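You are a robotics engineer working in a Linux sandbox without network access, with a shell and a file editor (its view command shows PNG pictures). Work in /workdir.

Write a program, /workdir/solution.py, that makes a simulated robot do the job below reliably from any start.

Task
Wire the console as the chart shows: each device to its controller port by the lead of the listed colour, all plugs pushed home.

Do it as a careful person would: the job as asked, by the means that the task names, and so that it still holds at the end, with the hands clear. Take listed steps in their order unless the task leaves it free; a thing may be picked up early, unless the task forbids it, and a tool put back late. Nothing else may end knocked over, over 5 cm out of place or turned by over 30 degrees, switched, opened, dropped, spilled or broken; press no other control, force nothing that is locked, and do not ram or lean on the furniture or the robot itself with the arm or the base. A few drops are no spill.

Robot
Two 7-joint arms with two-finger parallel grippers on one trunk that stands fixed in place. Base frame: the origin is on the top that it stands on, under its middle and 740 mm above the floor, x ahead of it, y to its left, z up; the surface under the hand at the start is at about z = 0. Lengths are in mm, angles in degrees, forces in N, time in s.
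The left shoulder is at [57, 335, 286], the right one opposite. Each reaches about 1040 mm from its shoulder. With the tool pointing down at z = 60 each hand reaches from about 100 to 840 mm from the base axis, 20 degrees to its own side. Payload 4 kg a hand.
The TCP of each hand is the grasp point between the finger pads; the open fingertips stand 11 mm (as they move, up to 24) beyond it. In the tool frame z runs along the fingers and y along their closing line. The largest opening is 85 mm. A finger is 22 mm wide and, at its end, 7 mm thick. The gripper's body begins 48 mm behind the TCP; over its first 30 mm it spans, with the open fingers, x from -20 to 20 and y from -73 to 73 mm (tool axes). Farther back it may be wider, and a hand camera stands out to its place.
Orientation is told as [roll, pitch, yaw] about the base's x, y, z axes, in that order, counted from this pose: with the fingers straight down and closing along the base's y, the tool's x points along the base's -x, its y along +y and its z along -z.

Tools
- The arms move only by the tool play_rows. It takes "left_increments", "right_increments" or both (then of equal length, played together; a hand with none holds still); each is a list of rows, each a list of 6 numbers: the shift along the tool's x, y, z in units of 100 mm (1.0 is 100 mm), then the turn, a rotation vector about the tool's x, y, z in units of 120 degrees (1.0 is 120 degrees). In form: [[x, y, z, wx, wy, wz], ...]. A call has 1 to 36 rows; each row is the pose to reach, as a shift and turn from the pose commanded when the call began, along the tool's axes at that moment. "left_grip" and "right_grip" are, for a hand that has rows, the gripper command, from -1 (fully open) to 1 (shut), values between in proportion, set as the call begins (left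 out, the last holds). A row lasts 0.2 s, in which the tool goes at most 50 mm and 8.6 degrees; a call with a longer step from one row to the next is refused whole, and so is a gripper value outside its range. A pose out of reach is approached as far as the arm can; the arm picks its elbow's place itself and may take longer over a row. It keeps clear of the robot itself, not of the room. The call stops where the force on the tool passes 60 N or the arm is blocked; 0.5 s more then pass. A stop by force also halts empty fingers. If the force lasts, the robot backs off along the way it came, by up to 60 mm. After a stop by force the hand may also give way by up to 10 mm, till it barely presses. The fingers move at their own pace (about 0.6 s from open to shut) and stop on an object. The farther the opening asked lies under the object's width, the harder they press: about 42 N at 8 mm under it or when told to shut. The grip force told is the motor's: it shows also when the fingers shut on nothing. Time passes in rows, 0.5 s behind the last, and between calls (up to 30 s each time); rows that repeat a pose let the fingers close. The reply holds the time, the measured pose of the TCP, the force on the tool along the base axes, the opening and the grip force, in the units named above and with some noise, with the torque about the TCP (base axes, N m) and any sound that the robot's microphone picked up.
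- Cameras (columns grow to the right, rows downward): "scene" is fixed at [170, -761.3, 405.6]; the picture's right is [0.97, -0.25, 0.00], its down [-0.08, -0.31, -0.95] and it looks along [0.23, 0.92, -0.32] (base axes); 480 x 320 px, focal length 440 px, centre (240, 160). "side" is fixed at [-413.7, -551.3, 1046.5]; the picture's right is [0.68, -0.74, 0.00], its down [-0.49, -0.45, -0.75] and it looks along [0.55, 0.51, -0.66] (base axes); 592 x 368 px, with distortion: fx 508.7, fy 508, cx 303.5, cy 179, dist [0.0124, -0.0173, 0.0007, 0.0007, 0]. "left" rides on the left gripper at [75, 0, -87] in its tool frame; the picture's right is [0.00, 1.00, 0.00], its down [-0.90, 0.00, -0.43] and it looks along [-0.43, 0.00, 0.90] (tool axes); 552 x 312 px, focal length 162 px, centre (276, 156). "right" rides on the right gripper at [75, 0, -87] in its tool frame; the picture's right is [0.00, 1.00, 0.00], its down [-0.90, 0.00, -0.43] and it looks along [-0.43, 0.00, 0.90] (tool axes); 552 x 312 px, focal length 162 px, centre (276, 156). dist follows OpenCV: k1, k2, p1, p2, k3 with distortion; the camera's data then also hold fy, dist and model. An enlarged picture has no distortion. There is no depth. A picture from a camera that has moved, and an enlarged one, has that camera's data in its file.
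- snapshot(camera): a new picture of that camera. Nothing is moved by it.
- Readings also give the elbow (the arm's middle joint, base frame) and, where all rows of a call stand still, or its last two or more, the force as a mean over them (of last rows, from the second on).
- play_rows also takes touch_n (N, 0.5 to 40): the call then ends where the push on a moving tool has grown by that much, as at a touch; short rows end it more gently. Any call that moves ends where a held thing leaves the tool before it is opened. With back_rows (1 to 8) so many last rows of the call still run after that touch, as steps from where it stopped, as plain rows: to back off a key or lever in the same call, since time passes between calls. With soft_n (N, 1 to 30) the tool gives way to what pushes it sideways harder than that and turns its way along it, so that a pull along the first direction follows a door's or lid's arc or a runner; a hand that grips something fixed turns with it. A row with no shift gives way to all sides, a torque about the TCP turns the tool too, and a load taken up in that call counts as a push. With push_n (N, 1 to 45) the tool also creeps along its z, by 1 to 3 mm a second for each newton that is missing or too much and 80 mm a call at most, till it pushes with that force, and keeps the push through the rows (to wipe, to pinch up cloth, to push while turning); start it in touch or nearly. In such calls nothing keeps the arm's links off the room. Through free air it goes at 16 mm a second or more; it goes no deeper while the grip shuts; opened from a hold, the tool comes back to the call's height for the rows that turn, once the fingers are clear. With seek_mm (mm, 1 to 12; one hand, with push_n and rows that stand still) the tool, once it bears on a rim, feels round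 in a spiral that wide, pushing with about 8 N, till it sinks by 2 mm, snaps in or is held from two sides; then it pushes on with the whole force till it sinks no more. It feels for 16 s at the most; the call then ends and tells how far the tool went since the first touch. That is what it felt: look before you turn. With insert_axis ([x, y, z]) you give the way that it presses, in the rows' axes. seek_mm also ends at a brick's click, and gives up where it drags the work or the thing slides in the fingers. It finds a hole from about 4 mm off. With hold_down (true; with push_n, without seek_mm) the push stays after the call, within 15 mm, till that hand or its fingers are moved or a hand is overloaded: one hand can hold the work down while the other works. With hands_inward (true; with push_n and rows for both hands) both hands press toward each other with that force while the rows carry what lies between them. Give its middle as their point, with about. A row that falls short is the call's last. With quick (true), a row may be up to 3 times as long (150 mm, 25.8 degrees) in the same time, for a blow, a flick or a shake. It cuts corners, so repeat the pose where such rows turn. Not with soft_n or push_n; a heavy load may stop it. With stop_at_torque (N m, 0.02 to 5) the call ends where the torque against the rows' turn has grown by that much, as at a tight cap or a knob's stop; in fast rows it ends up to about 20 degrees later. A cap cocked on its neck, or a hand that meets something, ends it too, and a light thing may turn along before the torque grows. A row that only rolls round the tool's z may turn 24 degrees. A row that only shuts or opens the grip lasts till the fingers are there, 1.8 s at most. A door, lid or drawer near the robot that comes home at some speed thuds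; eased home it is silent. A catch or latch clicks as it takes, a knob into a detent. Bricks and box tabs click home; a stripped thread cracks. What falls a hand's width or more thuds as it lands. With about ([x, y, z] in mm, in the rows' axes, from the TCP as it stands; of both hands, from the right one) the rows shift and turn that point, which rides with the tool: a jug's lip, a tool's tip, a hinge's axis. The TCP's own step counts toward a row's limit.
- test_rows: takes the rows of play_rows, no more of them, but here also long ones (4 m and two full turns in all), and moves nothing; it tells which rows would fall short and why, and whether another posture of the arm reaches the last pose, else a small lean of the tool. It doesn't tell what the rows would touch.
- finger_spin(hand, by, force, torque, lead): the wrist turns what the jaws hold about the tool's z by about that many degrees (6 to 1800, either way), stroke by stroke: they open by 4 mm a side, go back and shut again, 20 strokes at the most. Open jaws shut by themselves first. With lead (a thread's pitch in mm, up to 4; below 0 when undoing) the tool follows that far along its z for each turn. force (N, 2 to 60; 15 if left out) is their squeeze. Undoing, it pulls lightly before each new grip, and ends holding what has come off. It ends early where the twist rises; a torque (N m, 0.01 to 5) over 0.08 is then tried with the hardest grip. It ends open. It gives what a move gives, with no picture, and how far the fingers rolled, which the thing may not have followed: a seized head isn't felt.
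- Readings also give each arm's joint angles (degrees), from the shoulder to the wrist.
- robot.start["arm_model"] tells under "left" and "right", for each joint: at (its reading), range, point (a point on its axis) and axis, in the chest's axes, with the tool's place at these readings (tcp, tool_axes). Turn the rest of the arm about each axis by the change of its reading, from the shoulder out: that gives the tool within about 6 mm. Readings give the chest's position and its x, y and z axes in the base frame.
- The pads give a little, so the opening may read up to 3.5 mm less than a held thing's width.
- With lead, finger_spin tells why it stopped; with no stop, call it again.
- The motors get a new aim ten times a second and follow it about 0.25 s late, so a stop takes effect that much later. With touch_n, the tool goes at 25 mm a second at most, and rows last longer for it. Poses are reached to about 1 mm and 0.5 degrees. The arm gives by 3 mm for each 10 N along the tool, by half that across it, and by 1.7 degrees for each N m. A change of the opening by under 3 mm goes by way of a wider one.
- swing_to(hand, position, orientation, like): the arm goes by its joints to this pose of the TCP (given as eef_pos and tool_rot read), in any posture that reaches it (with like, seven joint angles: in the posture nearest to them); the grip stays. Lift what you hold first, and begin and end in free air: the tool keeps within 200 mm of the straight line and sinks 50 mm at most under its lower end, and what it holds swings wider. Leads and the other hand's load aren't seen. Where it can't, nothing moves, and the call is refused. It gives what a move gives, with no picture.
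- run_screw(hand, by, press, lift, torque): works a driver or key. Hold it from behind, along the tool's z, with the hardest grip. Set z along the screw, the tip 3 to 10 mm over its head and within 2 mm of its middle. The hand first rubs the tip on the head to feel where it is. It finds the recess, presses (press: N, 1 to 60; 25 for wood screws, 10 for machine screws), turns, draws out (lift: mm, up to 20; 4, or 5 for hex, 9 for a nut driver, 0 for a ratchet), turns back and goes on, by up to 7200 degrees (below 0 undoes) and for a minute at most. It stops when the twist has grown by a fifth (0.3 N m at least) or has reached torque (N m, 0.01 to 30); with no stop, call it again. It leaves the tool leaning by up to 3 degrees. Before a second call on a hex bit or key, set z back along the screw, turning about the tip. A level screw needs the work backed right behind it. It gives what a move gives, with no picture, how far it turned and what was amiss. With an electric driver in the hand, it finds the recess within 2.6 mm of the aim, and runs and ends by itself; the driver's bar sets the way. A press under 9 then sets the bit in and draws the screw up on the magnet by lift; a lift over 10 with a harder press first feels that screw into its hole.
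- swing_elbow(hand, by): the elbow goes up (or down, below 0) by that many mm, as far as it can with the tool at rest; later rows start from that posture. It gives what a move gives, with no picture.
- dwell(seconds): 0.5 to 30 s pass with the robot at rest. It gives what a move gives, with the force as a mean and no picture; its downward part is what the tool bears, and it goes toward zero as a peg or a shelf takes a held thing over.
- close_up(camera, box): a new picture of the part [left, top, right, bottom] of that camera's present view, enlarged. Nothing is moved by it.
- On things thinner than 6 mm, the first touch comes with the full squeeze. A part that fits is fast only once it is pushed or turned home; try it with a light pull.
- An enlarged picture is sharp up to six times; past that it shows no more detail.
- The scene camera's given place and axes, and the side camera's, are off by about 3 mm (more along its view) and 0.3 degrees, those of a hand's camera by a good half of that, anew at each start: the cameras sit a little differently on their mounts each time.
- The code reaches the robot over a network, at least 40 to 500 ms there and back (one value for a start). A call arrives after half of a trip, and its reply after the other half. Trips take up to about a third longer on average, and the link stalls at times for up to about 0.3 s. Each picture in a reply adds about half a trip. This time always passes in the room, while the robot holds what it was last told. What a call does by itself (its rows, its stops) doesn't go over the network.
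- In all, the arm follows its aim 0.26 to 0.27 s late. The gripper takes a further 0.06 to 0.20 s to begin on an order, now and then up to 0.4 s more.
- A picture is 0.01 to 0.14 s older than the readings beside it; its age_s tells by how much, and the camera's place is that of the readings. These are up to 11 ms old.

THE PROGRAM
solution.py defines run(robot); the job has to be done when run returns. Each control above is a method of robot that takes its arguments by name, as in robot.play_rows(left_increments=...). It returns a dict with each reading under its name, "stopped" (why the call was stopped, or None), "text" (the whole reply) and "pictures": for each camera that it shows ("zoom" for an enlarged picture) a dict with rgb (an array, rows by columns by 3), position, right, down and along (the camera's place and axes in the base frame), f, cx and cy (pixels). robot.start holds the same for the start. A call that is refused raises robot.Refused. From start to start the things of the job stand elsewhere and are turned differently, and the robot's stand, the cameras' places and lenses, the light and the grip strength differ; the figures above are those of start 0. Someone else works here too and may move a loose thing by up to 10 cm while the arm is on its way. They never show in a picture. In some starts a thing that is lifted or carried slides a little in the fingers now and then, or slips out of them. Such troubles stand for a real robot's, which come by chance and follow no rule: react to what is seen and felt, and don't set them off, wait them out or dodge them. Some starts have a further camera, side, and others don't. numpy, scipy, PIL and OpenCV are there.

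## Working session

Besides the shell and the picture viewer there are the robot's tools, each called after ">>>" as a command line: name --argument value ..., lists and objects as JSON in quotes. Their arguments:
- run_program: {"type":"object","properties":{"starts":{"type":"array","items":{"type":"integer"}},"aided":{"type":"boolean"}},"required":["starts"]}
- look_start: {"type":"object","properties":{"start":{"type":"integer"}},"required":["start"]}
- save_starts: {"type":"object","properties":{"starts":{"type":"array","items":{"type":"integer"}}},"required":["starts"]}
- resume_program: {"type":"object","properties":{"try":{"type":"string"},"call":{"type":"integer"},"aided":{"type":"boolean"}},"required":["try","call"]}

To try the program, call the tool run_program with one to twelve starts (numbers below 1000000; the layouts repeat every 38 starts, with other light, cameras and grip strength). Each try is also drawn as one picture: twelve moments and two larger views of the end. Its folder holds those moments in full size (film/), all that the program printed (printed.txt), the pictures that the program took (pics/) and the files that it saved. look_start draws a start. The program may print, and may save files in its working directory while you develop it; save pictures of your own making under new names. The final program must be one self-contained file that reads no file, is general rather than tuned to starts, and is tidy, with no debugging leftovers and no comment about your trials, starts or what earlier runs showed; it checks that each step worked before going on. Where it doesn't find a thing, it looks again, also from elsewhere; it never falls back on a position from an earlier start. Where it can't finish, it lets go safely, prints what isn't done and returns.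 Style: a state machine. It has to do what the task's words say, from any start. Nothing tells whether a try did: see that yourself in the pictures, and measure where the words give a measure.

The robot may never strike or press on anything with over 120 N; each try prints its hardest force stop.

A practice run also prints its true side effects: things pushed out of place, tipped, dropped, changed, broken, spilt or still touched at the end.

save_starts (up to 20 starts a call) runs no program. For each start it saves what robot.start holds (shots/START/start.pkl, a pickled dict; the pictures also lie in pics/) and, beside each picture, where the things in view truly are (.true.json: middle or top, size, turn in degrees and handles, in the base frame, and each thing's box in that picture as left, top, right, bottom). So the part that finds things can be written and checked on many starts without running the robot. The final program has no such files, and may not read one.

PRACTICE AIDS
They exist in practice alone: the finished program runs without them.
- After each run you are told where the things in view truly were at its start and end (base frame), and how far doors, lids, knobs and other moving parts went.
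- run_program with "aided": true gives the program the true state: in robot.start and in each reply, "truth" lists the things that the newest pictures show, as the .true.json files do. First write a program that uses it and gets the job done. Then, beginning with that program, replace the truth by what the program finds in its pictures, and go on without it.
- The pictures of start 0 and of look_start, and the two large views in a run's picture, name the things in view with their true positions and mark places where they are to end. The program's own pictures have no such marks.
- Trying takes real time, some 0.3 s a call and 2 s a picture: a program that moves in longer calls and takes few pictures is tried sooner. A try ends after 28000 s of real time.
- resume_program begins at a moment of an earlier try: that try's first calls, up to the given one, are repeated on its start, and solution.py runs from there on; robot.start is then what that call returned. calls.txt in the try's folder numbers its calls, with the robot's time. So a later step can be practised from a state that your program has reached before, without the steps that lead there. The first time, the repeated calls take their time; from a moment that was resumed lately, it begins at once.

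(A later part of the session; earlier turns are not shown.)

```bash
cd /workdir; cat dev/src/h_job.py
```

```text
# ---------------------------------------------------------------- the job

def around(point, half, heights=(0.0,)):
    """The corners and middle of a level square about a point, at each height over it."""
    return point + grid((-half, 0, half), (-half, 0, half), heights)


class Job:
    """The state machine. Each state is a method that does one step, checks it and returns the next state."""
    SETBACKS = 16

    def __init__(self, robot):
        self.robot, self.room, self.table = robot, Room(), Table()
        self.hand = Hand(robot, "left", self.room)
        self.eye = Eye(robot, self.hand)
        self.planner = Planner(self.room, self.table, self.hand)
        self.leads = {}
        self.expected = {}
        self.tried = {colour: [] for colour in COLOURS}
        self.troubles = dict.fromkeys((None, *COLOURS), 0)
        self.pressed = set()
        self.chart_view = self.view = self.colour = self.socket = self.cord_way = None
        self.plugs = self.step = self.taken = None
        self.direct = self.surveyed = False
        self.pushes = self.layings = 0

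    def run(self):
        state = self.make_room
        while state:
            try:
                state = state()
            except Setback as setback:
                print(f"Setback in '{state.__name__}': {setback}.")
                self.troubles[self.colour] += 1
                state = self.after_setback(state)

    def after_setback(self, state):
        if state in (self.take, self.regrip) and self.step:
            self.planner.failed.append(self.step)
        if self.hand.load:
            return self.let_fall if state == self.lay_down or self.setbacks >= self.SETBACKS else self.lay_down
        return self.withdraw if self.setbacks < self.SETBACKS + 3 else self.report

    @property
    def setbacks(self):
        return sum(self.troubles.values())

    def open_sockets(self, colour):
        return [name for name in self.leads[colour] if name not in self.room.standing]

    @property
    def anchor(self):
        """Where the cord of the present lead is tied by a plug that is home."""
        names = [name for name in self.leads[self.colour] if name in self.room.standing]
        return self.room.seated(names[0]).at(TAIL) if names else None

    @property
    def far_way(self):
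        """The way along the console that leads away from the loose leads."""
        return self.room.console.axes[:, 0]

    # ---- getting to know the place

    def make_room(self):
        """Raises both hands and draws the right arm back."""
        right = Hand(self.robot, "right", self.room)
        right.line(right.pose[0] * [1, 1, 0] + 430 * UP)
        right.swing(np.array([0, -30, 0, 100, 0, 95, right.joints[6]]))
        joints, own = right.arm.forward(right.joints)[2][0], self.hand.arm.shoulder
        self.room.posts += [(joints[0] * [1, 1, 0], joints[1], 55), (joints[1], joints[3], 55), (joints[3], joints[5], 55),
                            (joints[5], right.pose[0], 100), (own * [1, 1, 0], own, 50)]
        self.hand.line(self.hand.pose[0] * [1, 1, 0] + 430 * UP, width=OPEN)
        return self.seek_console

    def seek_console(self):
        for x, y in ((330, 90), (300, -120), (350, 300), (230, 60)):
            view = self.eye.look([np.array([x, y, z]) for z in (560.0, 500.0)], around(np.array([x, y, 0.0]), 300))
            console, score = find_console(view, (x, y))
            if score > 0.5:
                self.room.console = fit_console([view], console)[0]
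                self.eye.white = panel_colour(view, self.room.console)
                return self.seek_chart
        raise Setback("the console isn't found")

    def seek_chart(self):
        console = self.room.console
        behind = console.to_base(grid((-260, 0, 260), (130, 230), (0,)))
        points = np.vstack([behind, behind + console.axes[:, 1] * 110 + 200 * UP])
        for x, y, z in np.roll([(0, -50, 470), (-100, 0, 470), (80, -90, 450)], -self.setbacks, 0):
            view = self.eye.look([console.to_base([x, y, z]), console.to_base([x - 60, y, z + 30])], points)
            chart, score = find_chart(view, console)
            if score > 0.4:
                self.chart_view = self.eye.shoot(chart.to_base(on_card(*grid((-220, 220), (0, 245)).T)))
                self.room.chart = chart = find_chart(self.chart_view, console)[0]
                self.room.wall = self.room.wall or Place(*chart.to_base([0, STAND_DEPTH + 35, 0])[:2], chart.yaw)
                return self.study_console
        raise Setback("the chart isn't found")

    def study_console(self):
        """Looks at the console from all sides: that tells how the camera sits. Reads the chart by its labels."""
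        console = self.room.console
        rings = console.to_base(grid((-150, 0, 150), (-80, 55), (DECK,)))
        views, labels = [], {}
        for place, turned in (((120, -90, 270), 0), ((0, -20, 300), 0), ((0, -20, 300), 1), ((-190, -20, 250), 0)):
            places = [console.to_base(np.add(place, shift)) for shift in ((0, 0, 0), (-50, 0, 0), (-50, -30, 50))]
            views.append(self.eye.look(places, rings, -views[-1].axes[:, 0] if turned else None))
            if len(views) == 2:
                near = [self.eye.shoot(console.to_base(grid(xs, (-80, 30), (DECK,)))) for xs in ((-158, 5), (-32, 158))]
        self.room.console, self.eye.mount = fit_console(views, console, calibrate=True)
        self.eye.white = panel_colour(views[1], self.room.console)
        for view in near:
            view.remount(self.eye.mount)
        for name, (x, _) in SOCKETS.items():
            labels[name] = label_words(near[x >= 0], self.room.console, name)
        rows = read_chart(self.chart_view, self.room.chart, labels)
        print("The chart says:", "; ".join(f"{device} to {port} by {colour}" for device, colour, port in rows))
        self.leads = {colour: sorted((device, port), key=SOCKETS.get) for device, colour, port in rows}
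        return self.survey

    def survey(self):
        """Looks over the console and the table around it, and follows the console if it has been moved."""
        console = self.room.console
        points = console.to_base(grid((-250, 60, 370), (-240, -60, 100), (0,)))
        view = self.eye.look([console.to_base(place) for place in ((30, -70, 430), (-20, -20, 430), (0, 0, 480))], points)
        rough, score = find_console(view, (console.x, console.y))
        if score < 0.4:
            raise Setback("the console isn't seen")
        near = self.eye.shoot(rough.to_base(grid((-165, 165), (-70, 70), (DECK, 100))))
        for guess in (rough, console) if console.apart(rough) > 14 else (console,):
            try:
                fitted = fit_console([near], guess)[0]
            except Setback:
                continue
            print("   console", round(score, 2), round(console.apart(rough)), round(console.apart(fitted), 1))  # dev
            if console.apart(fitted) > 3:
                self.room.console = fitted
            break
        self.table.note(view, self.room)
        return self.carry if self.hand.load else self.choose

    # ---- finding and taking a plug

    def choose(self):
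        """Picks the next lead. The farthest go in first, so that no cord is drawn across a finished one."""
        colours = [colour for colour in self.leads if self.open_sockets(colour)]
        if not colours:
            return self.inspect
        self.colour = min(colours, key=lambda c: (self.troubles[c] // 4, -sum(SOCKETS[name][0] for name in self.leads[c])))
        return self.find_plug

    def lookouts(self):
        """Where to look for a plug, the likeliest first: (camera places, points to take in)."""
        console = self.room.console
        if self.colour in self.expected:
            spot = self.expected[self.colour] * [1, 1, 0]
            yield [spot + [x, 0, 330] for x in (0, 80, -80, 160)], around(spot, 140)
        for x, y, half in ((-270, 0, (110, 290)), (-270, -170, (200, 160)), (-270, 190, (200, 160)),
                           (0, -40, (220, 190)), (-480, 0, (130, 290)), (300, -40, (170, 220))):
            points = console.to_base(grid((x - half[0], x, x + half[0]), (y - half[1], y, y + half[1]), (0,)))
            yield [console.to_base([x + dx, y + dy, 380]) for dx, dy in ((0, 0), (0, 80), (0, -80), (-90, 0))], points

    def find_plug(self):
        for places, points in self.lookouts():
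            try:
                self.view = self.eye.look(places, points)
            except Setback:
                continue
            self.table.note(self.view, self.room)
            found = find_plugs(self.view, self.room)
            self.room.lying = [plug for plug in self.room.lying if not self.view.sees(plug.middle)] + sum(found.values(), [])
            self.plugs = found[self.colour][:len(self.open_sockets(self.colour))]
            if self.plugs:
                return self.approach
        return self.start_over(f"no loose {self.colour} plug is found")

    def approach(self):
        """Goes to a plug: to take it for its socket if that can be, else to lay it down in a better place."""
        steps = self.planner.direct(self.plugs, self.open_sockets(self.colour)[0], self.view, self.far_way)
        self.direct = bool(steps)
        print("   found", [(*np.round(self.room.console.to_own(p.middle)).tolist(), round((azimuth_of(p.axis) - self.room.console.yaw + 180) % 360 - 180)) for p in self.plugs])  # dev
        if not steps and (self.anchor is None or self.layings < 2):
            steps = self.planner.aside(self.plugs, self.view)
        if not steps and self.anchor is None and self.troubles[self.colour] > 3:
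            self.room.lying = []
            steps = self.planner.aside(self.plugs, self.view)
        if not steps:
            return self.start_over(f"the hand has no room at the {self.colour} plug")
        self.go_to(steps)
        print(f"Taking {self.colour} at {np.round(self.room.console.to_own(self.step.plug.middle)[:2])} slant {angle_between(self.step.grip.axis, UP):.0f} cost {self.step.cost:.0f}", self.direct, girth(self.step.grip))  # dev
        return self.take

    def start_over(self, reason):
        """A lead whose second plug can't be had is drawn out of the way by its first one."""
        if self.anchor is None or self.setbacks >= self.SETBACKS:
            raise Setback(reason)
        print(f"Unplugging the lead, as {reason}.")
        self.troubles[self.colour] += 1
        self.socket = next(name for name in self.leads[self.colour] if name in self.room.standing)
        self.cord_way = (self.expected[self.colour] - self.anchor) * [1, 1, 0]
        return self.regrip

    def go_to(self, steps):
        self.step = None
        self.step = steps[self.hand.travel([step.posture for step in steps])]

    def take(self):
        """Looks at the plug from near, and grips it if it still lies there."""
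        hand, step = self.hand, self.step
        view = self.eye.shoot(around(step.plug.middle, 40))
        plug, score = fit_plug([view], self.colour, step.plug, np.eye(3)[:2], [UP], 1.3)
        print("   near", round(score, 2), np.round(plug.middle - step.plug.middle, 1)[:2], np.round(angle_between(plug.axis, step.plug.axis)))  # dev
        if score < 0.6:
            raise Setback(f"the {self.colour} plug isn't where it was seen")
        position, axes = taking_pose(plug, step.grip)
        if not hand.line(position + DROP * UP, axes=axes, width=step.width, step=5, touch_n=8):
            raise Setback("the hand was stopped on its way to the plug")
        hand.line(position + (position + DROP * UP - hand.pose[0]) * [1, 1, 0], touch_n=6, step=3)
        if hand.pose[0][2] - position[2] > 2.5:
            raise Setback("the fingers came down on something")
        self.close_on(plug.to_tool(*hand.pose), self.anchor)
        self.room.lying = [other for other in self.room.lying if np.linalg.norm(other.middle - plug.middle) > 12]
        self.expected[self.colour] = plug.middle
        hand.line(hand.aim[0] + LIFT * UP, step=25)
        self.check_grip()
        self.eye.shoot(hand.load.plug.to_base(*hand.pose).at(np.array([TAIL - 8, TIP + 14])))  # dev
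        if not self.direct:
            return self.lay_down
        return self.hoist if self.anchor is None else self.throw

    def close_on(self, plug, anchor):
        """Shuts the fingers on a plug that is at this place in the tool frame."""
        self.hand.grip(0)
        if abs(self.hand.width - girth(self.step.grip)) > 2.5:
            raise Setback(f"the fingers closed to {self.hand.width:.0f} mm, not on a plug")
        self.hand.load = Load(Plug(plug.middle * [1, 0, 1], unit(plug.axis * [1, 0, 1])), anchor)
        self.taken, self.pushes, self.surveyed = self.step, 0, False

    def check_grip(self):
        if self.hand.width < girth(self.taken.grip) - 2.5:
            self.hand.load = None
            self.expected[self.colour] = self.hand.pose[0]
            raise Setback(f"the {self.colour} plug slipped out of the fingers")

    def regrip(self):
        """Takes hold of a plug that stands in its socket."""
        hand, grip = self.hand, grip_of(PLUGGING_SLANTS[0], back=4)
        self.go_over_socket(grip)
        hand.line(self.step.position - BACK * self.step.axes[:, 2], width=self.step.width, step=20)
        if not hand.line(self.step.position, step=4, touch_n=8):
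            raise Setback("the hand was stopped on its way to the standing plug")
        try:
            self.close_on(grip, None)
        finally:
            if hand.width < RADIUS:
                del self.room.standing[self.socket]
                self.expected[self.colour] = hand.pose[0]
        return self.pull_out if self.open_sockets(self.colour) else self.press

    def pull_out(self):
        del self.room.standing[self.socket]
        self.hand.line(self.hand.aim[0] + 20 * UP, step=3)
        self.hand.line(self.step.position + HOVER * UP, step=25)
        self.check_grip()
        return self.hoist

    # ---- carrying it

    def lay_down(self):
        """Lays the held plug where it is easy to take; failing that, back where it was."""
        hand = self.hand
        origin = self.taken.plug
        if origin.axis[2] < -0.5:
            origin = Plug(hand.pose[0] * [1, 1, 0] + RADIUS * UP, -self.far_way)
        steps = self.planner.layings(self.colour, self.taken.grip, self.anchor, origin, self.tried[self.colour])
        self.layings += 1 if steps else 2
        self.go_to(steps or self.planner.from_here(self.planner.takings(origin, self.taken.grip)))
        print("   laying", bool(steps), np.round(self.room.console.to_own(self.step.plug.middle)[:2]), round((azimuth_of(self.step.plug.axis) - self.room.console.yaw + 180) % 360 - 180))  # dev
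        self.check_grip()
        hand.line(self.step.position + DROP * UP, step=25)
        hand.line(self.step.position + 0.3 * UP, touch_n=4, step=3)
        hand.grip(self.step.width)
        hand.load = None
        hand.line(hand.aim[0] + LIFT * UP, step=25)
        self.expected[self.colour] = self.step.plug.middle
        self.tried[self.colour].append(self.step.plug.middle)
        if self.layings > 3:
            self.layings = 2
            raise Setback(f"the {self.colour} plug has been laid down often")
        return self.choose if self.setbacks < self.SETBACKS else self.withdraw

    def let_fall(self):
        """Lowers the held plug as far as there is room, and lets go."""
        hand = self.hand
        position, axes = hand.pose
        hand.load = None
        self.expected[self.colour] = position
        hand.line(self.planner.free_run(position, axes, OPEN, -position[2] * UP, 15), step=12, touch_n=4)
        hand.grip(OPEN)
        return self.withdraw

    def pass_through(self, points):
        """Carries the held plug through those of the points that it can reach, on the way to its socket."""
        hand, grip = self.hand, self.hand.load.plug
        ends = self.planner.from_here(self.planner.pluggings(self.socket, grip, self.cord_way), 0.5)
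        for point in points if ends else ():
            try:
                hand.travel(self.planner.passings(point, grip, ends[0].posture))
            except Setback as e:
                print("   skipped", np.round(point), e)  # dev
                continue
            self.check_grip()

    def hoist(self):
        """Lifts the lead by its first plug, so that the other one hangs, and lands that on bare table."""
        self.room.lying = [plug for plug in self.room.lying if plug not in self.plugs]
        self.socket, other = self.planner.landing(self.colour, self.leads[self.colour], self.tried[self.colour])
        print("   landing", self.socket, np.round(self.room.console.to_own(other.middle)[:2]), round((azimuth_of(other.axis) - self.room.console.yaw + 180) % 360 - 180))  # dev
        self.expected[self.colour], self.cord_way, self.layings = other.middle, other.axis, 0
        self.tried[self.colour].append(other.middle)
        here, there = self.hand.pose[0] * [1, 1, 0], other.at(TIP) * [1, 1, 0]
        self.pass_through([here + HANGING * UP, there + HANGING * UP, there + LANDING * UP])
        self.hand.load.anchor = there
        return self.carry

    def throw(self):
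        """Takes the second plug over and beyond the first, so that the cord's loop falls clear of the open sockets."""
        self.socket, self.cord_way = self.open_sockets(self.colour)[0], self.far_way
        middle = self.room.console.to_base([self.room.console.to_own(self.anchor)[0], 0, 0])
        if (self.hand.pose[0] - middle) @ self.far_way < 100:
            self.pass_through([middle + ahead * self.far_way + z * UP for ahead, z in ((0, 320), (190, 250), (200, 160))])
        return self.carry

    def go_over_socket(self, grip):
        self.go_to(self.planner.from_here(self.planner.pluggings(self.socket, grip, self.cord_way), 0.5))
        print("   side", round(azimuth_of(self.room.console.axes.T @ self.step.axes[:, 0])), "cost", round(self.step.cost))  # dev

    def carry(self):
        """Brings the plug over its socket, and sees that the console is still there."""
        room = self.room
        self.go_over_socket(self.hand.load.plug)
        self.check_grip()
        view = self.eye.shoot(around(room.socket(self.socket), 80))
        rings = find_rings(view, room.console, [name for name in SOCKETS if name not in room.standing], 8)
        print("   rings", len(rings))  # dev
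        if self.surveyed or rings and np.median(np.linalg.norm(ring_errors(view, room.console, rings), axis=1)) < 2.5:
            return self.gauge
        self.surveyed = True
        return self.survey

    # ---- plugging it in

    def gauge(self):
        """Sees how the plug sits in the fingers: it may have lain aslant, or have slid."""
        hand, step = self.hand, self.step
        plug = hand.load.plug.to_base(*hand.pose)
        plug, score = fit_held(self.eye.shoot(plug.at(np.array([TAIL - 8, TIP + 14]))), plug, hand.pose[1][:, 1])
        seen = plug.to_tool(*hand.pose)  # dev
        print("   gauge", round(score, 2), np.round(seen.at(TIP) - hand.load.plug.at(TIP), 1), round(angle_between(seen.axis, UP) - angle_between(hand.load.plug.axis, UP)))  # dev
        if score > 0.55:
            hand.load.plug = plug.to_tool(*hand.pose)
        if angle_between(hand.load.plug.axis, step.grip.axis) > 5:
            self.go_over_socket(hand.load.plug)
        else:
            step.position, step.axes = seated_pose(self.room.socket(self.socket), hand.load.plug, azimuth_of(step.axes[:, 0]))
        return self.aim

    def aim(self):
        """Sets the pin just over the socket, as the camera sees it."""
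        hand, room, step = self.hand, self.room, self.step
        if not (hand.line(step.position + 50 * UP, axes=step.axes, step=25)
                and hand.line(step.position + 21 * UP, step=5, touch_n=6)):
            hand.line(step.position + HOVER * UP, step=25)
            raise Setback("the hand was stopped on its way to the socket")
        self.check_grip()
        view = self.eye.shoot(around(room.socket(self.socket), 13, (0, 25)))
        ring = find_rings(view, room.console, [self.socket], 5)
        forward, sideways = unit(step.axes[:, :2].T * [1, 1, 0])
        error = (room.socket(self.socket) - hand.load.plug.to_base(*hand.pose).at(TIP)) * [1, 1, 0] + 0.8 * forward
        if ring:
            error -= ring_errors(view, room.console, ring)[0, 0] * sideways
        print("   ring", ring and np.round(ring_errors(view, room.console, ring)[0], 1))  # dev
        step.position = hand.aim[0] + error - 21 * UP
        return self.push if ring and not self.pushes else self.sweep

    def sweep(self):
        """Pushes any cord off the socket with the pin."""
        hand, step = self.hand, self.step
        forward, sideways = unit(step.axes[:, :2].T * [1, 1, 0])
        level = step.position + (TIP - FACE) * UP
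        hand.line(level + 7 * UP + 6 * forward, axes=step.axes, step=10)
        hand.line(level - 3 * UP + 6 * forward, touch_n=3, step=2)
        level[2] = min(hand.pose[0][2], level[2] + 2) + 1.5
        hand.line(level + 6 * forward)
        goals = []
        for way in (26 * forward, 16 * sideways, -16 * sideways, -16 * forward):
            goals += [self.planner.free_run(level, step.axes, 2 * RADIUS, way, 1.5)] * 2 + [level]
        hand.line(*goals, step=8, touch_n=8)
        print("   swept", bool(hand.reply["stopped"]))  # dev
        self.eye.shoot(around(self.room.socket(self.socket), 13, (0, 25)))  # dev
        return self.push

    def push(self):
        hand, step = self.hand, self.step
        above = step.position + 18 * UP
        hand.line(above, above, axes=step.axes, step=10)
        hand.line(above, above, push_n=26, seek_mm=5 + 2 * self.pushes, insert_axis=hand.load.plug.axis.tolist())
        self.pushes += 1
        print("   depth", round(DECK - hand.load.plug.to_base(*hand.pose).at(TIP)[2], 1), np.round((hand.pose[0] - step.position) @ unit(step.axes[:, :2].T * [1, 1, 0]).T, 1), round(float(angle_between(hand.pose[1][:, 2], step.axes[:, 2])), 1), hand.heard("snap"))  # dev
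        if hand.heard("snap"):
            print(f"The {self.colour} plug is home in {self.socket}.")
            return self.let_go
        self.eye.shoot(around(self.room.socket(self.socket), 13, (0, 25)))  # dev
        hand.line(hand.aim[0] + 22 * UP, step=6)
        hand.line(step.position + HOVER * UP, axes=step.axes, step=25)
        self.check_grip()
        if self.pushes < 3:
            return self.gauge
        raise Setback(f"the plug didn't go home in {self.socket}")

    def press(self):
        """Makes sure of a plug that stands in its socket."""
        hand = self.hand
        hand.line(*[hand.aim[0]] * 3, push_n=26, seek_mm=1, insert_axis=hand.load.plug.axis.tolist())
        return self.let_go

    def let_go(self):
        hand = self.hand
        self.room.standing[self.socket] = self.colour
        hand.load, self.layings = None, 0
        hand.grip(self.step.width)
        hand.line(hand.aim[0] - BACK * hand.aim[1][:, 2], step=15)
        hand.line(hand.aim[0] + 70 * UP, step=25)
        if DEV_UNPLUG and self.colour in DEV_UNPLUG and self.open_sockets(self.colour):  # dev
            DEV_UNPLUG.remove(self.colour)  # dev
            return self.start_over("a test")  # dev
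        return self.find_plug if self.open_sockets(self.colour) else self.survey

    # ---- the end

    def inspect(self):
        console = self.room.console
        for place in ((0, -230, 260), (-260, -60, 260), (200, -100, 280)):
            self.eye.look([console.to_base(np.add(place, shift)) for shift in ((0, 0, 0), (-50, 40, 30), (0, 80, 60))], console.to_base(grid((-170, 170), (-70, 70), (DECK, 100))))
        return self.report

    def withdraw(self):
        """Opens the hand and lifts it clear after a setback."""
        hand = self.hand
        if hand.pose[0][2] < 150:
            hand.line(hand.pose[0], width=max(hand.width, AJAR + 2))
            hand.line(hand.aim[0] + LIFT * UP, step=15)
        if self.setbacks >= self.SETBACKS:
            return self.report
        return self.choose if self.leads else self.seek_console

    def report(self):
        undone = [f"the {colour} lead isn't in {name}" for colour in self.leads for name in self.open_sockets(colour)]
        if not self.leads:
            undone.append("the chart hasn't been read, so nothing is wired")
        print("Not done: " + "; ".join(undone) if undone else "The console is wired as the chart shows.")


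DEV_UNPLUG = ["red"]  # dev
def run(robot):
    Job(robot).run()
```

```bash
cd /workdir; cat dev/src/c_view.py dev/src/d_console.py dev/src/f_plugs.py dev/src/f_table.py
```

```text
# ---------------------------------------------------------------- pictures

class View:
    """A picture of the hand camera with the camera's place, corrected for how it sits on its mount."""

    def __init__(self, picture, mount, white):
        self.rgb = np.asarray(picture["rgb"])[..., :3].astype(np.float32)
        self.white = white
        self.f, self.centre = picture["f"], np.array([picture["cx"], picture["cy"]])
        given = np.column_stack([picture[name] for name in ("right", "down", "along")])
        self.given = np.array(picture["position"], float), Rotation.from_matrix(given).as_matrix()
        self.remount(mount)

    def remount(self, mount):
        position, axes = self.given
        self.position = position + axes @ mount[:3]
        self.axes = axes @ Rotation.from_rotvec(mount[3:6], degrees=True).as_matrix()

    @cached_property
    def colours(self):
        """For each colour of lead, and for the table's wood, how far each pixel is of it (0 to 1)."""
        balanced = cv2.GaussianBlur(self.rgb, (0, 0), 0.7) / self.white
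        level = balanced.max(2)
        r, g, b = np.moveaxis(balanced / (level[..., None] + 0.01), -1, 0)
        lit = ramp(level, 0.08, 0.16)
        maps = {"red": ramp(r - np.maximum(g, b), 0.34, 0.52) * lit,
                "yellow": ramp(np.minimum(r, g) - b, 0.27, 0.42) * ramp(g / (r + 0.01), 0.6, 0.7) * lit,
                "green": ramp(g - np.maximum(r, b), 0.07, 0.22) * lit,
                "blue": ramp(b - np.maximum(r, g), 0.1, 0.3) * lit,
                "white": ramp(np.minimum(r, b), 0.7, 0.88) * ramp(level, 0.45, 0.7)}
        maps["wood"] = ramp(r - b, 0.15, 0.25) * ramp(level, 0.2, 0.3) * (1 - np.max(list(maps.values()), 0))
        return {name: image.astype(np.float32) for name, image in maps.items()}

    @cached_property
    def tones(self):
        """The picture on a scale on which an edge counts the same in light and shade."""
        return np.log(cv2.GaussianBlur(self.rgb, (0, 0), 0.8) + 12)

    def depth(self, points):
        return (points - self.position) @ self.axes[:, 2]

    def project(self, points):
        local = (np.asarray(points, float) - self.position) @ self.axes
        return self.centre + self.f * local[..., :2] / np.maximum(local[..., 2:], 1.0)

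    def rays(self, pixels):
        flat = (pixels - self.centre) / self.f
        return np.concatenate([flat, np.ones_like(flat[..., :1])], -1) @ self.axes.T

    def at_height(self, pixels, z):
        """Where the rays through the pixels meet a level plane."""
        rays = self.rays(pixels)
        return self.position + rays * ((z - self.position[2]) / np.minimum(rays[..., 2], -1e-3))[..., None]

    def holds(self, pixels, rim=0):
        size = np.array(self.rgb.shape[1::-1])
        return ((pixels >= rim) & (pixels <= size - 1 - rim)).all(-1)

    def sees(self, points):
        return self.holds(self.project(points)) & in_clear_view((points - self.position) @ self.axes)

    def sample(self, image, points):
        return lookup(image, self.project(points))


def lookup(image, pixels):
    """The image's values between its pixels."""
    flat = np.clip(pixels, -1e4, 1e4).reshape(-1, 2).astype(np.float32)
    padded = np.pad(flat, ((0, -len(flat) % 1024), (0, 0))).reshape(-1, 1024, 2)
    values = cv2.remap(image, padded, None, cv2.INTER_LINEAR, borderMode=cv2.BORDER_REPLICATE)
    return values.reshape(-1, *image.shape[2:])[:len(flat)].reshape(*pixels.shape[:-1], *image.shape[2:])


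class Eye:
    """The camera on a hand."""

    def __init__(self, robot, hand):
        self.robot, self.hand = robot, hand
        self.lens = robot.start["pictures"][hand.side]
        self.mount = np.zeros(6)
        self.white = np.full(3, 200.0)

    def shoot(self, points):
        """A picture from where the hand is, enlarged as far as it still takes in the points."""
        position, axes = self.hand.pose
        local = (np.asarray(points, float) - position - axes @ CAMERA_AT) @ axes @ CAMERA_AXES
        size = np.array(self.lens["rgb"].shape[1::-1], float)
        pixels = [self.lens["cx"], self.lens["cy"]] + self.lens["f"] * local[:, :2] / np.maximum(local[:, 2:], 1.0)
        low, high = np.clip(pixels.min(0) - 3, 0, size), np.clip(pixels.max(0) + 3, 0, size)
        share = max(((high - low) / size).max(), 1 / 6)
        if share > 0.9:
            picture = self.robot.snapshot(camera=self.hand.side)["pictures"][self.hand.side]
        else:
            half = share * size / 2
            middle = np.clip((low + high) / 2, half, size - half)
            box = np.clip([middle - half, middle + half], 0, size).ravel().tolist()
            picture = self.robot.close_up(camera=self.hand.side, box=box)["pictures"]["zoom"]
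        return View(picture, self.mount, self.white)

    def look(self, places, points, across=None):
        """A picture of the points from the first of the places that the camera can be brought to."""
        for place in places:
            try:
                self.hand.travel(self.hand.stances_to_look(place, points, across)[:6])
            except Setback:
                continue
            return self.shoot(points)
        raise Setback("the camera can't be brought to look there")


# ---------------------------------------------------------------- the console

def peak_of(scores):
    """The highest score and its place (column, row), to a fraction of a cell."""
    row, column = np.unravel_index(scores.argmax(), scores.shape)
    place = np.array([column, row], float)
    if 0 < row < scores.shape[0] - 1 and 0 < column < scores.shape[1] - 1:
        for k, (a, b, c) in enumerate((scores[row, column - 1:column + 2], scores[row - 1:row + 2, column])):
            place[k] += 0.5 * (a - c) / min(a - 2 * b + c, -1e-9)
    return float(scores[row, column]), place


def sheet(xs, ys, z):
    """Points of a level plane, laid out like a picture's pixels."""
    x, y = np.meshgrid(xs, ys)
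    return np.dstack([x, y, np.full(x.shape, z)])


def find_console(view, around):
    """The console's rough place, by its dark and light halves and its outline; and how well that fits."""
    x, y, _ = np.moveaxis(sheet(np.arange(-180, 181, 5), np.arange(-125, 126, 5), DECK), -1, 0)
    outside = ((np.abs(x) > CONSOLE_HALF[0]) | (np.abs(y) > CONSOLE_HALF[1])).astype(np.float32)
    light = ((y > -13) | (y < -97) | (np.abs(x) > 153)).astype(np.float32)[4:-4, 4:-4]
    brightness = np.log(view.rgb.mean(2) + 10)
    warmth = ramp((view.rgb[..., 0] - view.rgb[..., 2]) / (view.rgb[..., 0] + view.rgb[..., 2] + 20), -0.15, 0.35)
    span = np.arange(-520, 521, 5)
    plane = sheet(span, span, DECK)
    best = (-1.0, None)
    for yaw in range(-180, 180, 4):
        place = Place(*around[:2], yaw)
        seen = view.sample(np.dstack([brightness, warmth]), place.to_base(plane))
        scores = (cv2.matchTemplate(seen[4:-4, 4:-4, 0].copy(), light, cv2.TM_CCOEFF_NORMED)
                  + cv2.matchTemplate(seen[..., 1].copy(), outside, cv2.TM_CCOEFF_NORMED)) / 2
        score, cell = peak_of(scores)
        if score > best[0]:
            best = score, Place(*place.to_base([*(span[0] + 5 * cell + [180, 125]), 0])[:2], yaw)
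    return best[1], best[0]


def find_rings(view, console, names, reach):
    """Where in the picture the sockets' rings are, each sought within reach of its expected place."""
    cell = 0.5
    radius = np.linalg.norm(sheet(*[np.arange(-13, 13.1, cell)] * 2, 0), axis=-1)
    disc = ramp(RING - radius, -0.4, 0.4).astype(np.float32)
    mask = ((radius > 4.5) & (radius < 13)).astype(np.float32)
    span = np.arange(-13 - reach, 13.1 + reach, cell)
    found = {}
    for name in names:
        socket = np.array([*SOCKETS[name], 0])
        pixels = view.project(console.to_base(sheet(span, span, DECK) + socket))
        if not view.sees(console.to_base(grid((-11, 11), (-11, 11), (DECK,)) + socket)).all():
            continue
        patch = lookup(view.rgb.max(2), pixels)
        scores = cv2.matchTemplate(patch, disc if name in PORTS else 1 - disc, cv2.TM_CCOEFF_NORMED, mask=mask)
        score, place = peak_of(np.nan_to_num(scores, posinf=0, neginf=0))
        offset = place * cell - reach
        if score > 0.8 and np.abs(offset).max() < reach - cell:
            found[name] = view.project(console.to_base(socket + [*offset, DECK]))
    return found


def ring_errors(view, console, rings):
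    """How far, in mm across the line of sight, the rings are seen from where the console has them."""
    points = console.to_base([[*SOCKETS[name], DECK] for name in rings])
    return (view.project(points) - list(rings.values())) * view.depth(points)[:, None] / view.f


def fit_console(views, console, calibrate=False, reach=14):
    """The console's place from its rings; to calibrate, the camera's place on its mount is fitted along with it."""
    def errors(x):
        if calibrate:
            for view in views:
                view.remount(x[3:])
        parts = [ring_errors(view, Place(*x[:3]), rings).ravel() for view, rings in zip(views, sightings) if rings]
        return np.concatenate(parts + [0.04 * x[3:6], 0.3 * x[6:]])

    x = np.r_[console.x, console.y, console.yaw, np.zeros(6 * calibrate)]
    for _ in range(2):
        sightings = [find_rings(view, Place(*x[:3]), SOCKETS, reach) for view in views]
        if sum(map(len, sightings)) < 3:
            raise Setback("the console's sockets aren't seen")
        x = least_squares(errors, x, loss="soft_l1", f_scale=0.3).x
        reach = 5
    if np.median(np.abs(errors(x))) > 1.0:
        raise Setback("the console's sockets don't fit its pattern")
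    return Place(*x[:3]), x[3:]


def panel_colour(view, console):
    """The colour of the console's light half, which serves as white."""
    points = console.to_base(grid((-105, -81, -43, -19, 19, 43, 81, 105), (33, 40, 47), (DECK,)))
    return np.median(view.sample(view.rgb, points), 0)


# ---------------------------------------------------------------- the plugs

# Points on and around a plug's outline: along its axis, across it, and the weight of its colour there.
OUTLINE = np.vstack([np.c_[points, np.full(len(points), weight / len(points))] for weight, points in (
    (0.40, grid((-12, -7, -2.5, 2, 7), (-5.2, 0, 5.2))),
    (0.20, grid((FACE - 1.3,), (-4.5, -2, 2, 4.5))),
    (0.15, grid((REAR + 1.3,), (-5, 5))),
    (0.25, np.vstack([grid((-19, -21.5, -24), (-1.4, 1.4)), grid((-28, -31), (0,))])),
    (-0.40, grid((-12, -7, -2.5, 2, 7), (-7.8, 7.8))),
    (-0.25, grid((FACE + 1.3, FACE + 4), (-4.7, 4.7))),
    (-0.15, grid((FACE + 3, 19, 29, 33), (0,))),
    (-0.20, grid((REAR - 1.5, -23), (-5.8, 5.8))))])


# The edges of a plug: along its axis, out from it, the angle round it from the side that faces the camera,
# the edge's normal (along and out), and its weight.
EDGES = np.vstack([np.c_[points, np.full(len(points), weight / len(points))] for weight, points in (
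    (0.30, grid((FACE - 0.1,), (6.1,), np.linspace(-66, 66, 12), (1,), (0.1,))),
    (0.25, grid((REAR + 0.1,), (6.1,), np.linspace(-66, 66, 12), (-1,), (0.1,))),
    (0.12, grid((19, 21, 23), (1.8,), (-90, 90), (0,), (1,))),
    (0.18, grid((TIP,), (1.0,), (-50, 0, 50), (1,), (0,))),
    (0.10, grid((-23,), (3.0,), (-90, 90), (0,), (1,))),
    (0.05, grid((TAIL,), (2.6,), (-50, 0, 50), (-1,), (0,))))])


def plug_scores(view, colour, middles, axes):
    """How well plugs in these poses match the picture (1 at best)."""
    sight = unit(middles - view.position)
    side = unit(np.cross(axes, sight))
    cosine = np.abs((axes * sight).sum(-1, keepdims=True))
    along, across, weight = OUTLINE.T
    end = np.sign(along) * (np.minimum(np.abs(along - FACE), np.abs(along - REAR)) < 4.5)
    bulge = end * np.sqrt(np.maximum(RADIUS ** 2 - across ** 2, 0)) * cosine / np.sqrt(1.05 - cosine ** 2)
    points = middles[:, None] + (along + bulge)[..., None] * axes[:, None] + across[:, None] * side[:, None]
    pixels = view.project(points)
    return np.where(view.holds(pixels), lookup(view.colours[colour], pixels), 0.5) @ weight


def fit_plug(views, colour, plug, moves, turns, span=1.0):
    """The best pose near the given one, and its score. It may shift along the moves and turn about the turns."""
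    ways = len(moves) + len(turns)
    steps = grid(*[np.arange(-2, 3) if ways < 5 else (-1, 0, 1)] * ways)
    for size in span * np.array([2.0, 2.0, 1.5, 1.0, 1.0, 0.6, 0.4, 0.25]):
        middles = plug.middle + size * steps[:, :len(moves)] @ np.reshape(moves, (-1, 3))
        axes = unit(plug.axis + np.cross(size * 0.06 * steps[:, len(moves):] @ np.reshape(turns, (-1, 3)), plug.axis))
        scores = np.mean([plug_scores(view, colour, middles, axes) for view in views], 0)
        best = scores > scores.max() - 0.003
        plug = Plug(middles[best].mean(0), unit(axes[best].mean(0)))
    return plug, float(scores.max())


def edge_scores(view, middles, axes, reach):
    """How well the edges of plugs in these poses lie within reach of edges in the picture (1 at best)."""
    side = unit(np.cross(axes, middles - view.position))
    own_axes = np.stack([axes, np.cross(axes, side), side], 1)
    along, out, angle, normal_along, normal_out, weight = EDGES.T
    inside, outside = (
        view.sample(view.tones, middles[:, None] + (heading(angle)[:, [2, 0, 1]] * (out + step * normal_out)[:, None]
                                                    + np.outer(along + step * normal_along, [1, 0, 0])) @ own_axes)
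        for step in (-reach, reach))
    contrast = np.linalg.norm(inside - outside, axis=-1)
    return contrast / (contrast + 0.25) @ weight


def fit_held(view, plug, hinge):
    """The pose of a plug between the pads, where it can slide and turn about the hinge; and its score."""
    sight = unit(plug.middle - view.position)
    moves, best = np.array([np.cross(hinge, sight), sight, hinge]), np.zeros(4)
    coarse = grid(np.arange(-10, 10.1, 0.6), np.arange(-6, 7, 3), (-0.6, 0, 0.6), np.arange(-45, 76, 3))
    fine = grid(*[np.arange(-2, 3)] * 4) * [0.3, 1.5, 0.25, 1.5]
    for changes, reach in ((coarse, 0.55), (fine, 0.35), (fine, 0.35), (fine / 2, 0.35), (fine / 4, 0.35)):
        tries = best + changes
        turn = np.radians(tries[:, 3:])
        plugs = Plug(plug.middle + tries[:, :3] @ moves, plug.axis * np.cos(turn) + np.cross(hinge, plug.axis) * np.sin(turn))
        scores = edge_scores(view, plugs.middle, plugs.axis, reach) - tries ** 2 @ [0, 1e-3, 0, 1e-5]
        best = tries[scores.argmax()]
    return plugs[scores.argmax()], float(scores.max())


def in_plain_sight(view, room, points):
    """Whether nothing known stands between the camera and each point."""
    sight = points[:, None] + np.linspace(0, 0.9, 30)[:, None] ** 2 * (view.position - points)[:, None]
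    balls = room.fixed_balls()
    past = segment_distance(balls[:, :3], points[:, None], view.position) - balls[:, 3]
    return (view.sees(points) & (past.min(1) > 0)
            & (np.minimum(room.to_ground(sight), room.to_things(sight)).min(1) > 0))


def find_plugs(view, room):
    """For each colour, the plugs that lie on the table or the console, the clearest first."""
    cell = 1.5
    radius = np.linalg.norm(sheet(*[np.arange(-15, 15.1, cell)] * 2, 0), axis=-1)
    core, around = radius < 5.5, (radius > 9) & (radius < 15)
    kernel = (core / core.sum() - around / around.sum()).astype(np.float32)
    tries = grid(np.arange(-12, 13, 3), (-1.5, 0, 1.5), np.arange(0, 360, 15))
    axes = heading(tries[:, 2])
    shifts = tries[:, :1] * axes + tries[:, 1:2] * np.cross(UP, axes)
    found = []
    for ground, (length, width) in ((0.0, (650, 450)), (DECK, CONSOLE_HALF + 15)):
        plane = room.console.to_base(sheet(np.arange(-length, length, cell), np.arange(-width, width, cell), ground + RADIUS))
        pixels, seen = view.project(plane), view.sees(plane)
        for colour in COLOURS:
            if colour == "white" and ground:
                continue
            blobs = cv2.filter2D(lookup(view.colours[colour], pixels) * seen, -1, kernel)
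            peaks = (blobs > 0.36) & (blobs == cv2.dilate(blobs, np.ones((11, 11))))
            spots = plane[peaks][np.argsort(-blobs[peaks])]
            for spot in spots[(room.ground(spots) == ground) & in_plain_sight(view, room, spots)][:15]:
                scores = plug_scores(view, colour, spot + shifts, axes)
                if scores.max() > 0.4:
                    guess = Plug(spot + shifts[scores.argmax()], axes[scores.argmax()])
                    found.append((colour, *fit_plug([view], colour, guess, np.eye(3)[:2], [UP], 0.6)))
    plugs = {colour: [] for colour in COLOURS}
    for colour, plug, score in sorted(found, key=lambda entry: -entry[2]):
        others = [other.at(np.array([-32.0, -20, -8, 4])) for other in plugs[colour]]
        apart = [segment_distance(other, view.position, plug.middle).min() for other in others]
        if (score > (0.7 if colour == "white" else 0.6) and min(apart, default=99) > 9
                and in_plain_sight(view, room, plug.middle[None])[0]):
            plugs[colour].append(plug)
    return plugs


def clutter(view, room, points):
    """How far each point on the ground is covered by a lead, as the picture shows it."""
    painted = np.max([view.sample(view.colours[name], points) for name in COLOURS if name != "white"], 0)
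    white = view.sample(view.colours["white"], points) * ~room.on_console(points, 10)
    return np.maximum(painted, white) * view.sees(points)


class Table:
    """What the latest pictures showed of the table top."""
    CELL, CORNER, SIZE = 2.5, np.array([-100.0, -600.0]), (900, 1350)

    def __init__(self):
        self.points = sheet(*(low + np.arange(0, size, self.CELL) for low, size in zip(self.CORNER, self.SIZE)), 2.0)
        self.shares = {name: np.zeros(self.points.shape[:2], np.float32) for name in (*COLOURS, "wood")}

    def note(self, view, room):
        pixels = view.project(self.points)
        steep = np.linalg.norm(self.points - view.position, axis=-1) < 1.8 * view.position[2]
        seen = view.sees(self.points) & steep & ~room.on_console(view.at_height(pixels, DECK), 5)
        for name, share in self.shares.items():
            share[seen] = lookup(view.colours[name], pixels[seen])

    def room_at(self, points, colour):
        """How far the table is bare around each point, but for the lead of this colour."""
        wood = self.shares["wood"]
        others = np.max([self.shares[name] for name in COLOURS if name not in (colour, "white")], 0)
        own = cv2.dilate(self.shares[colour], cv2.getStructuringElement(cv2.MORPH_ELLIPSE, (13, 13))) > 0.4
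        own &= cv2.dilate(others, np.ones((3, 3))) < 0.2
        bare = (wood > 0.5) | (own & (cv2.GaussianBlur(wood, (0, 0), 10) > 0.55))
        distance = self.CELL * cv2.distanceTransform(bare.astype(np.uint8), cv2.DIST_L2, 5)
        return lookup(distance, (points[..., :2] - self.CORNER) / self.CELL)
```

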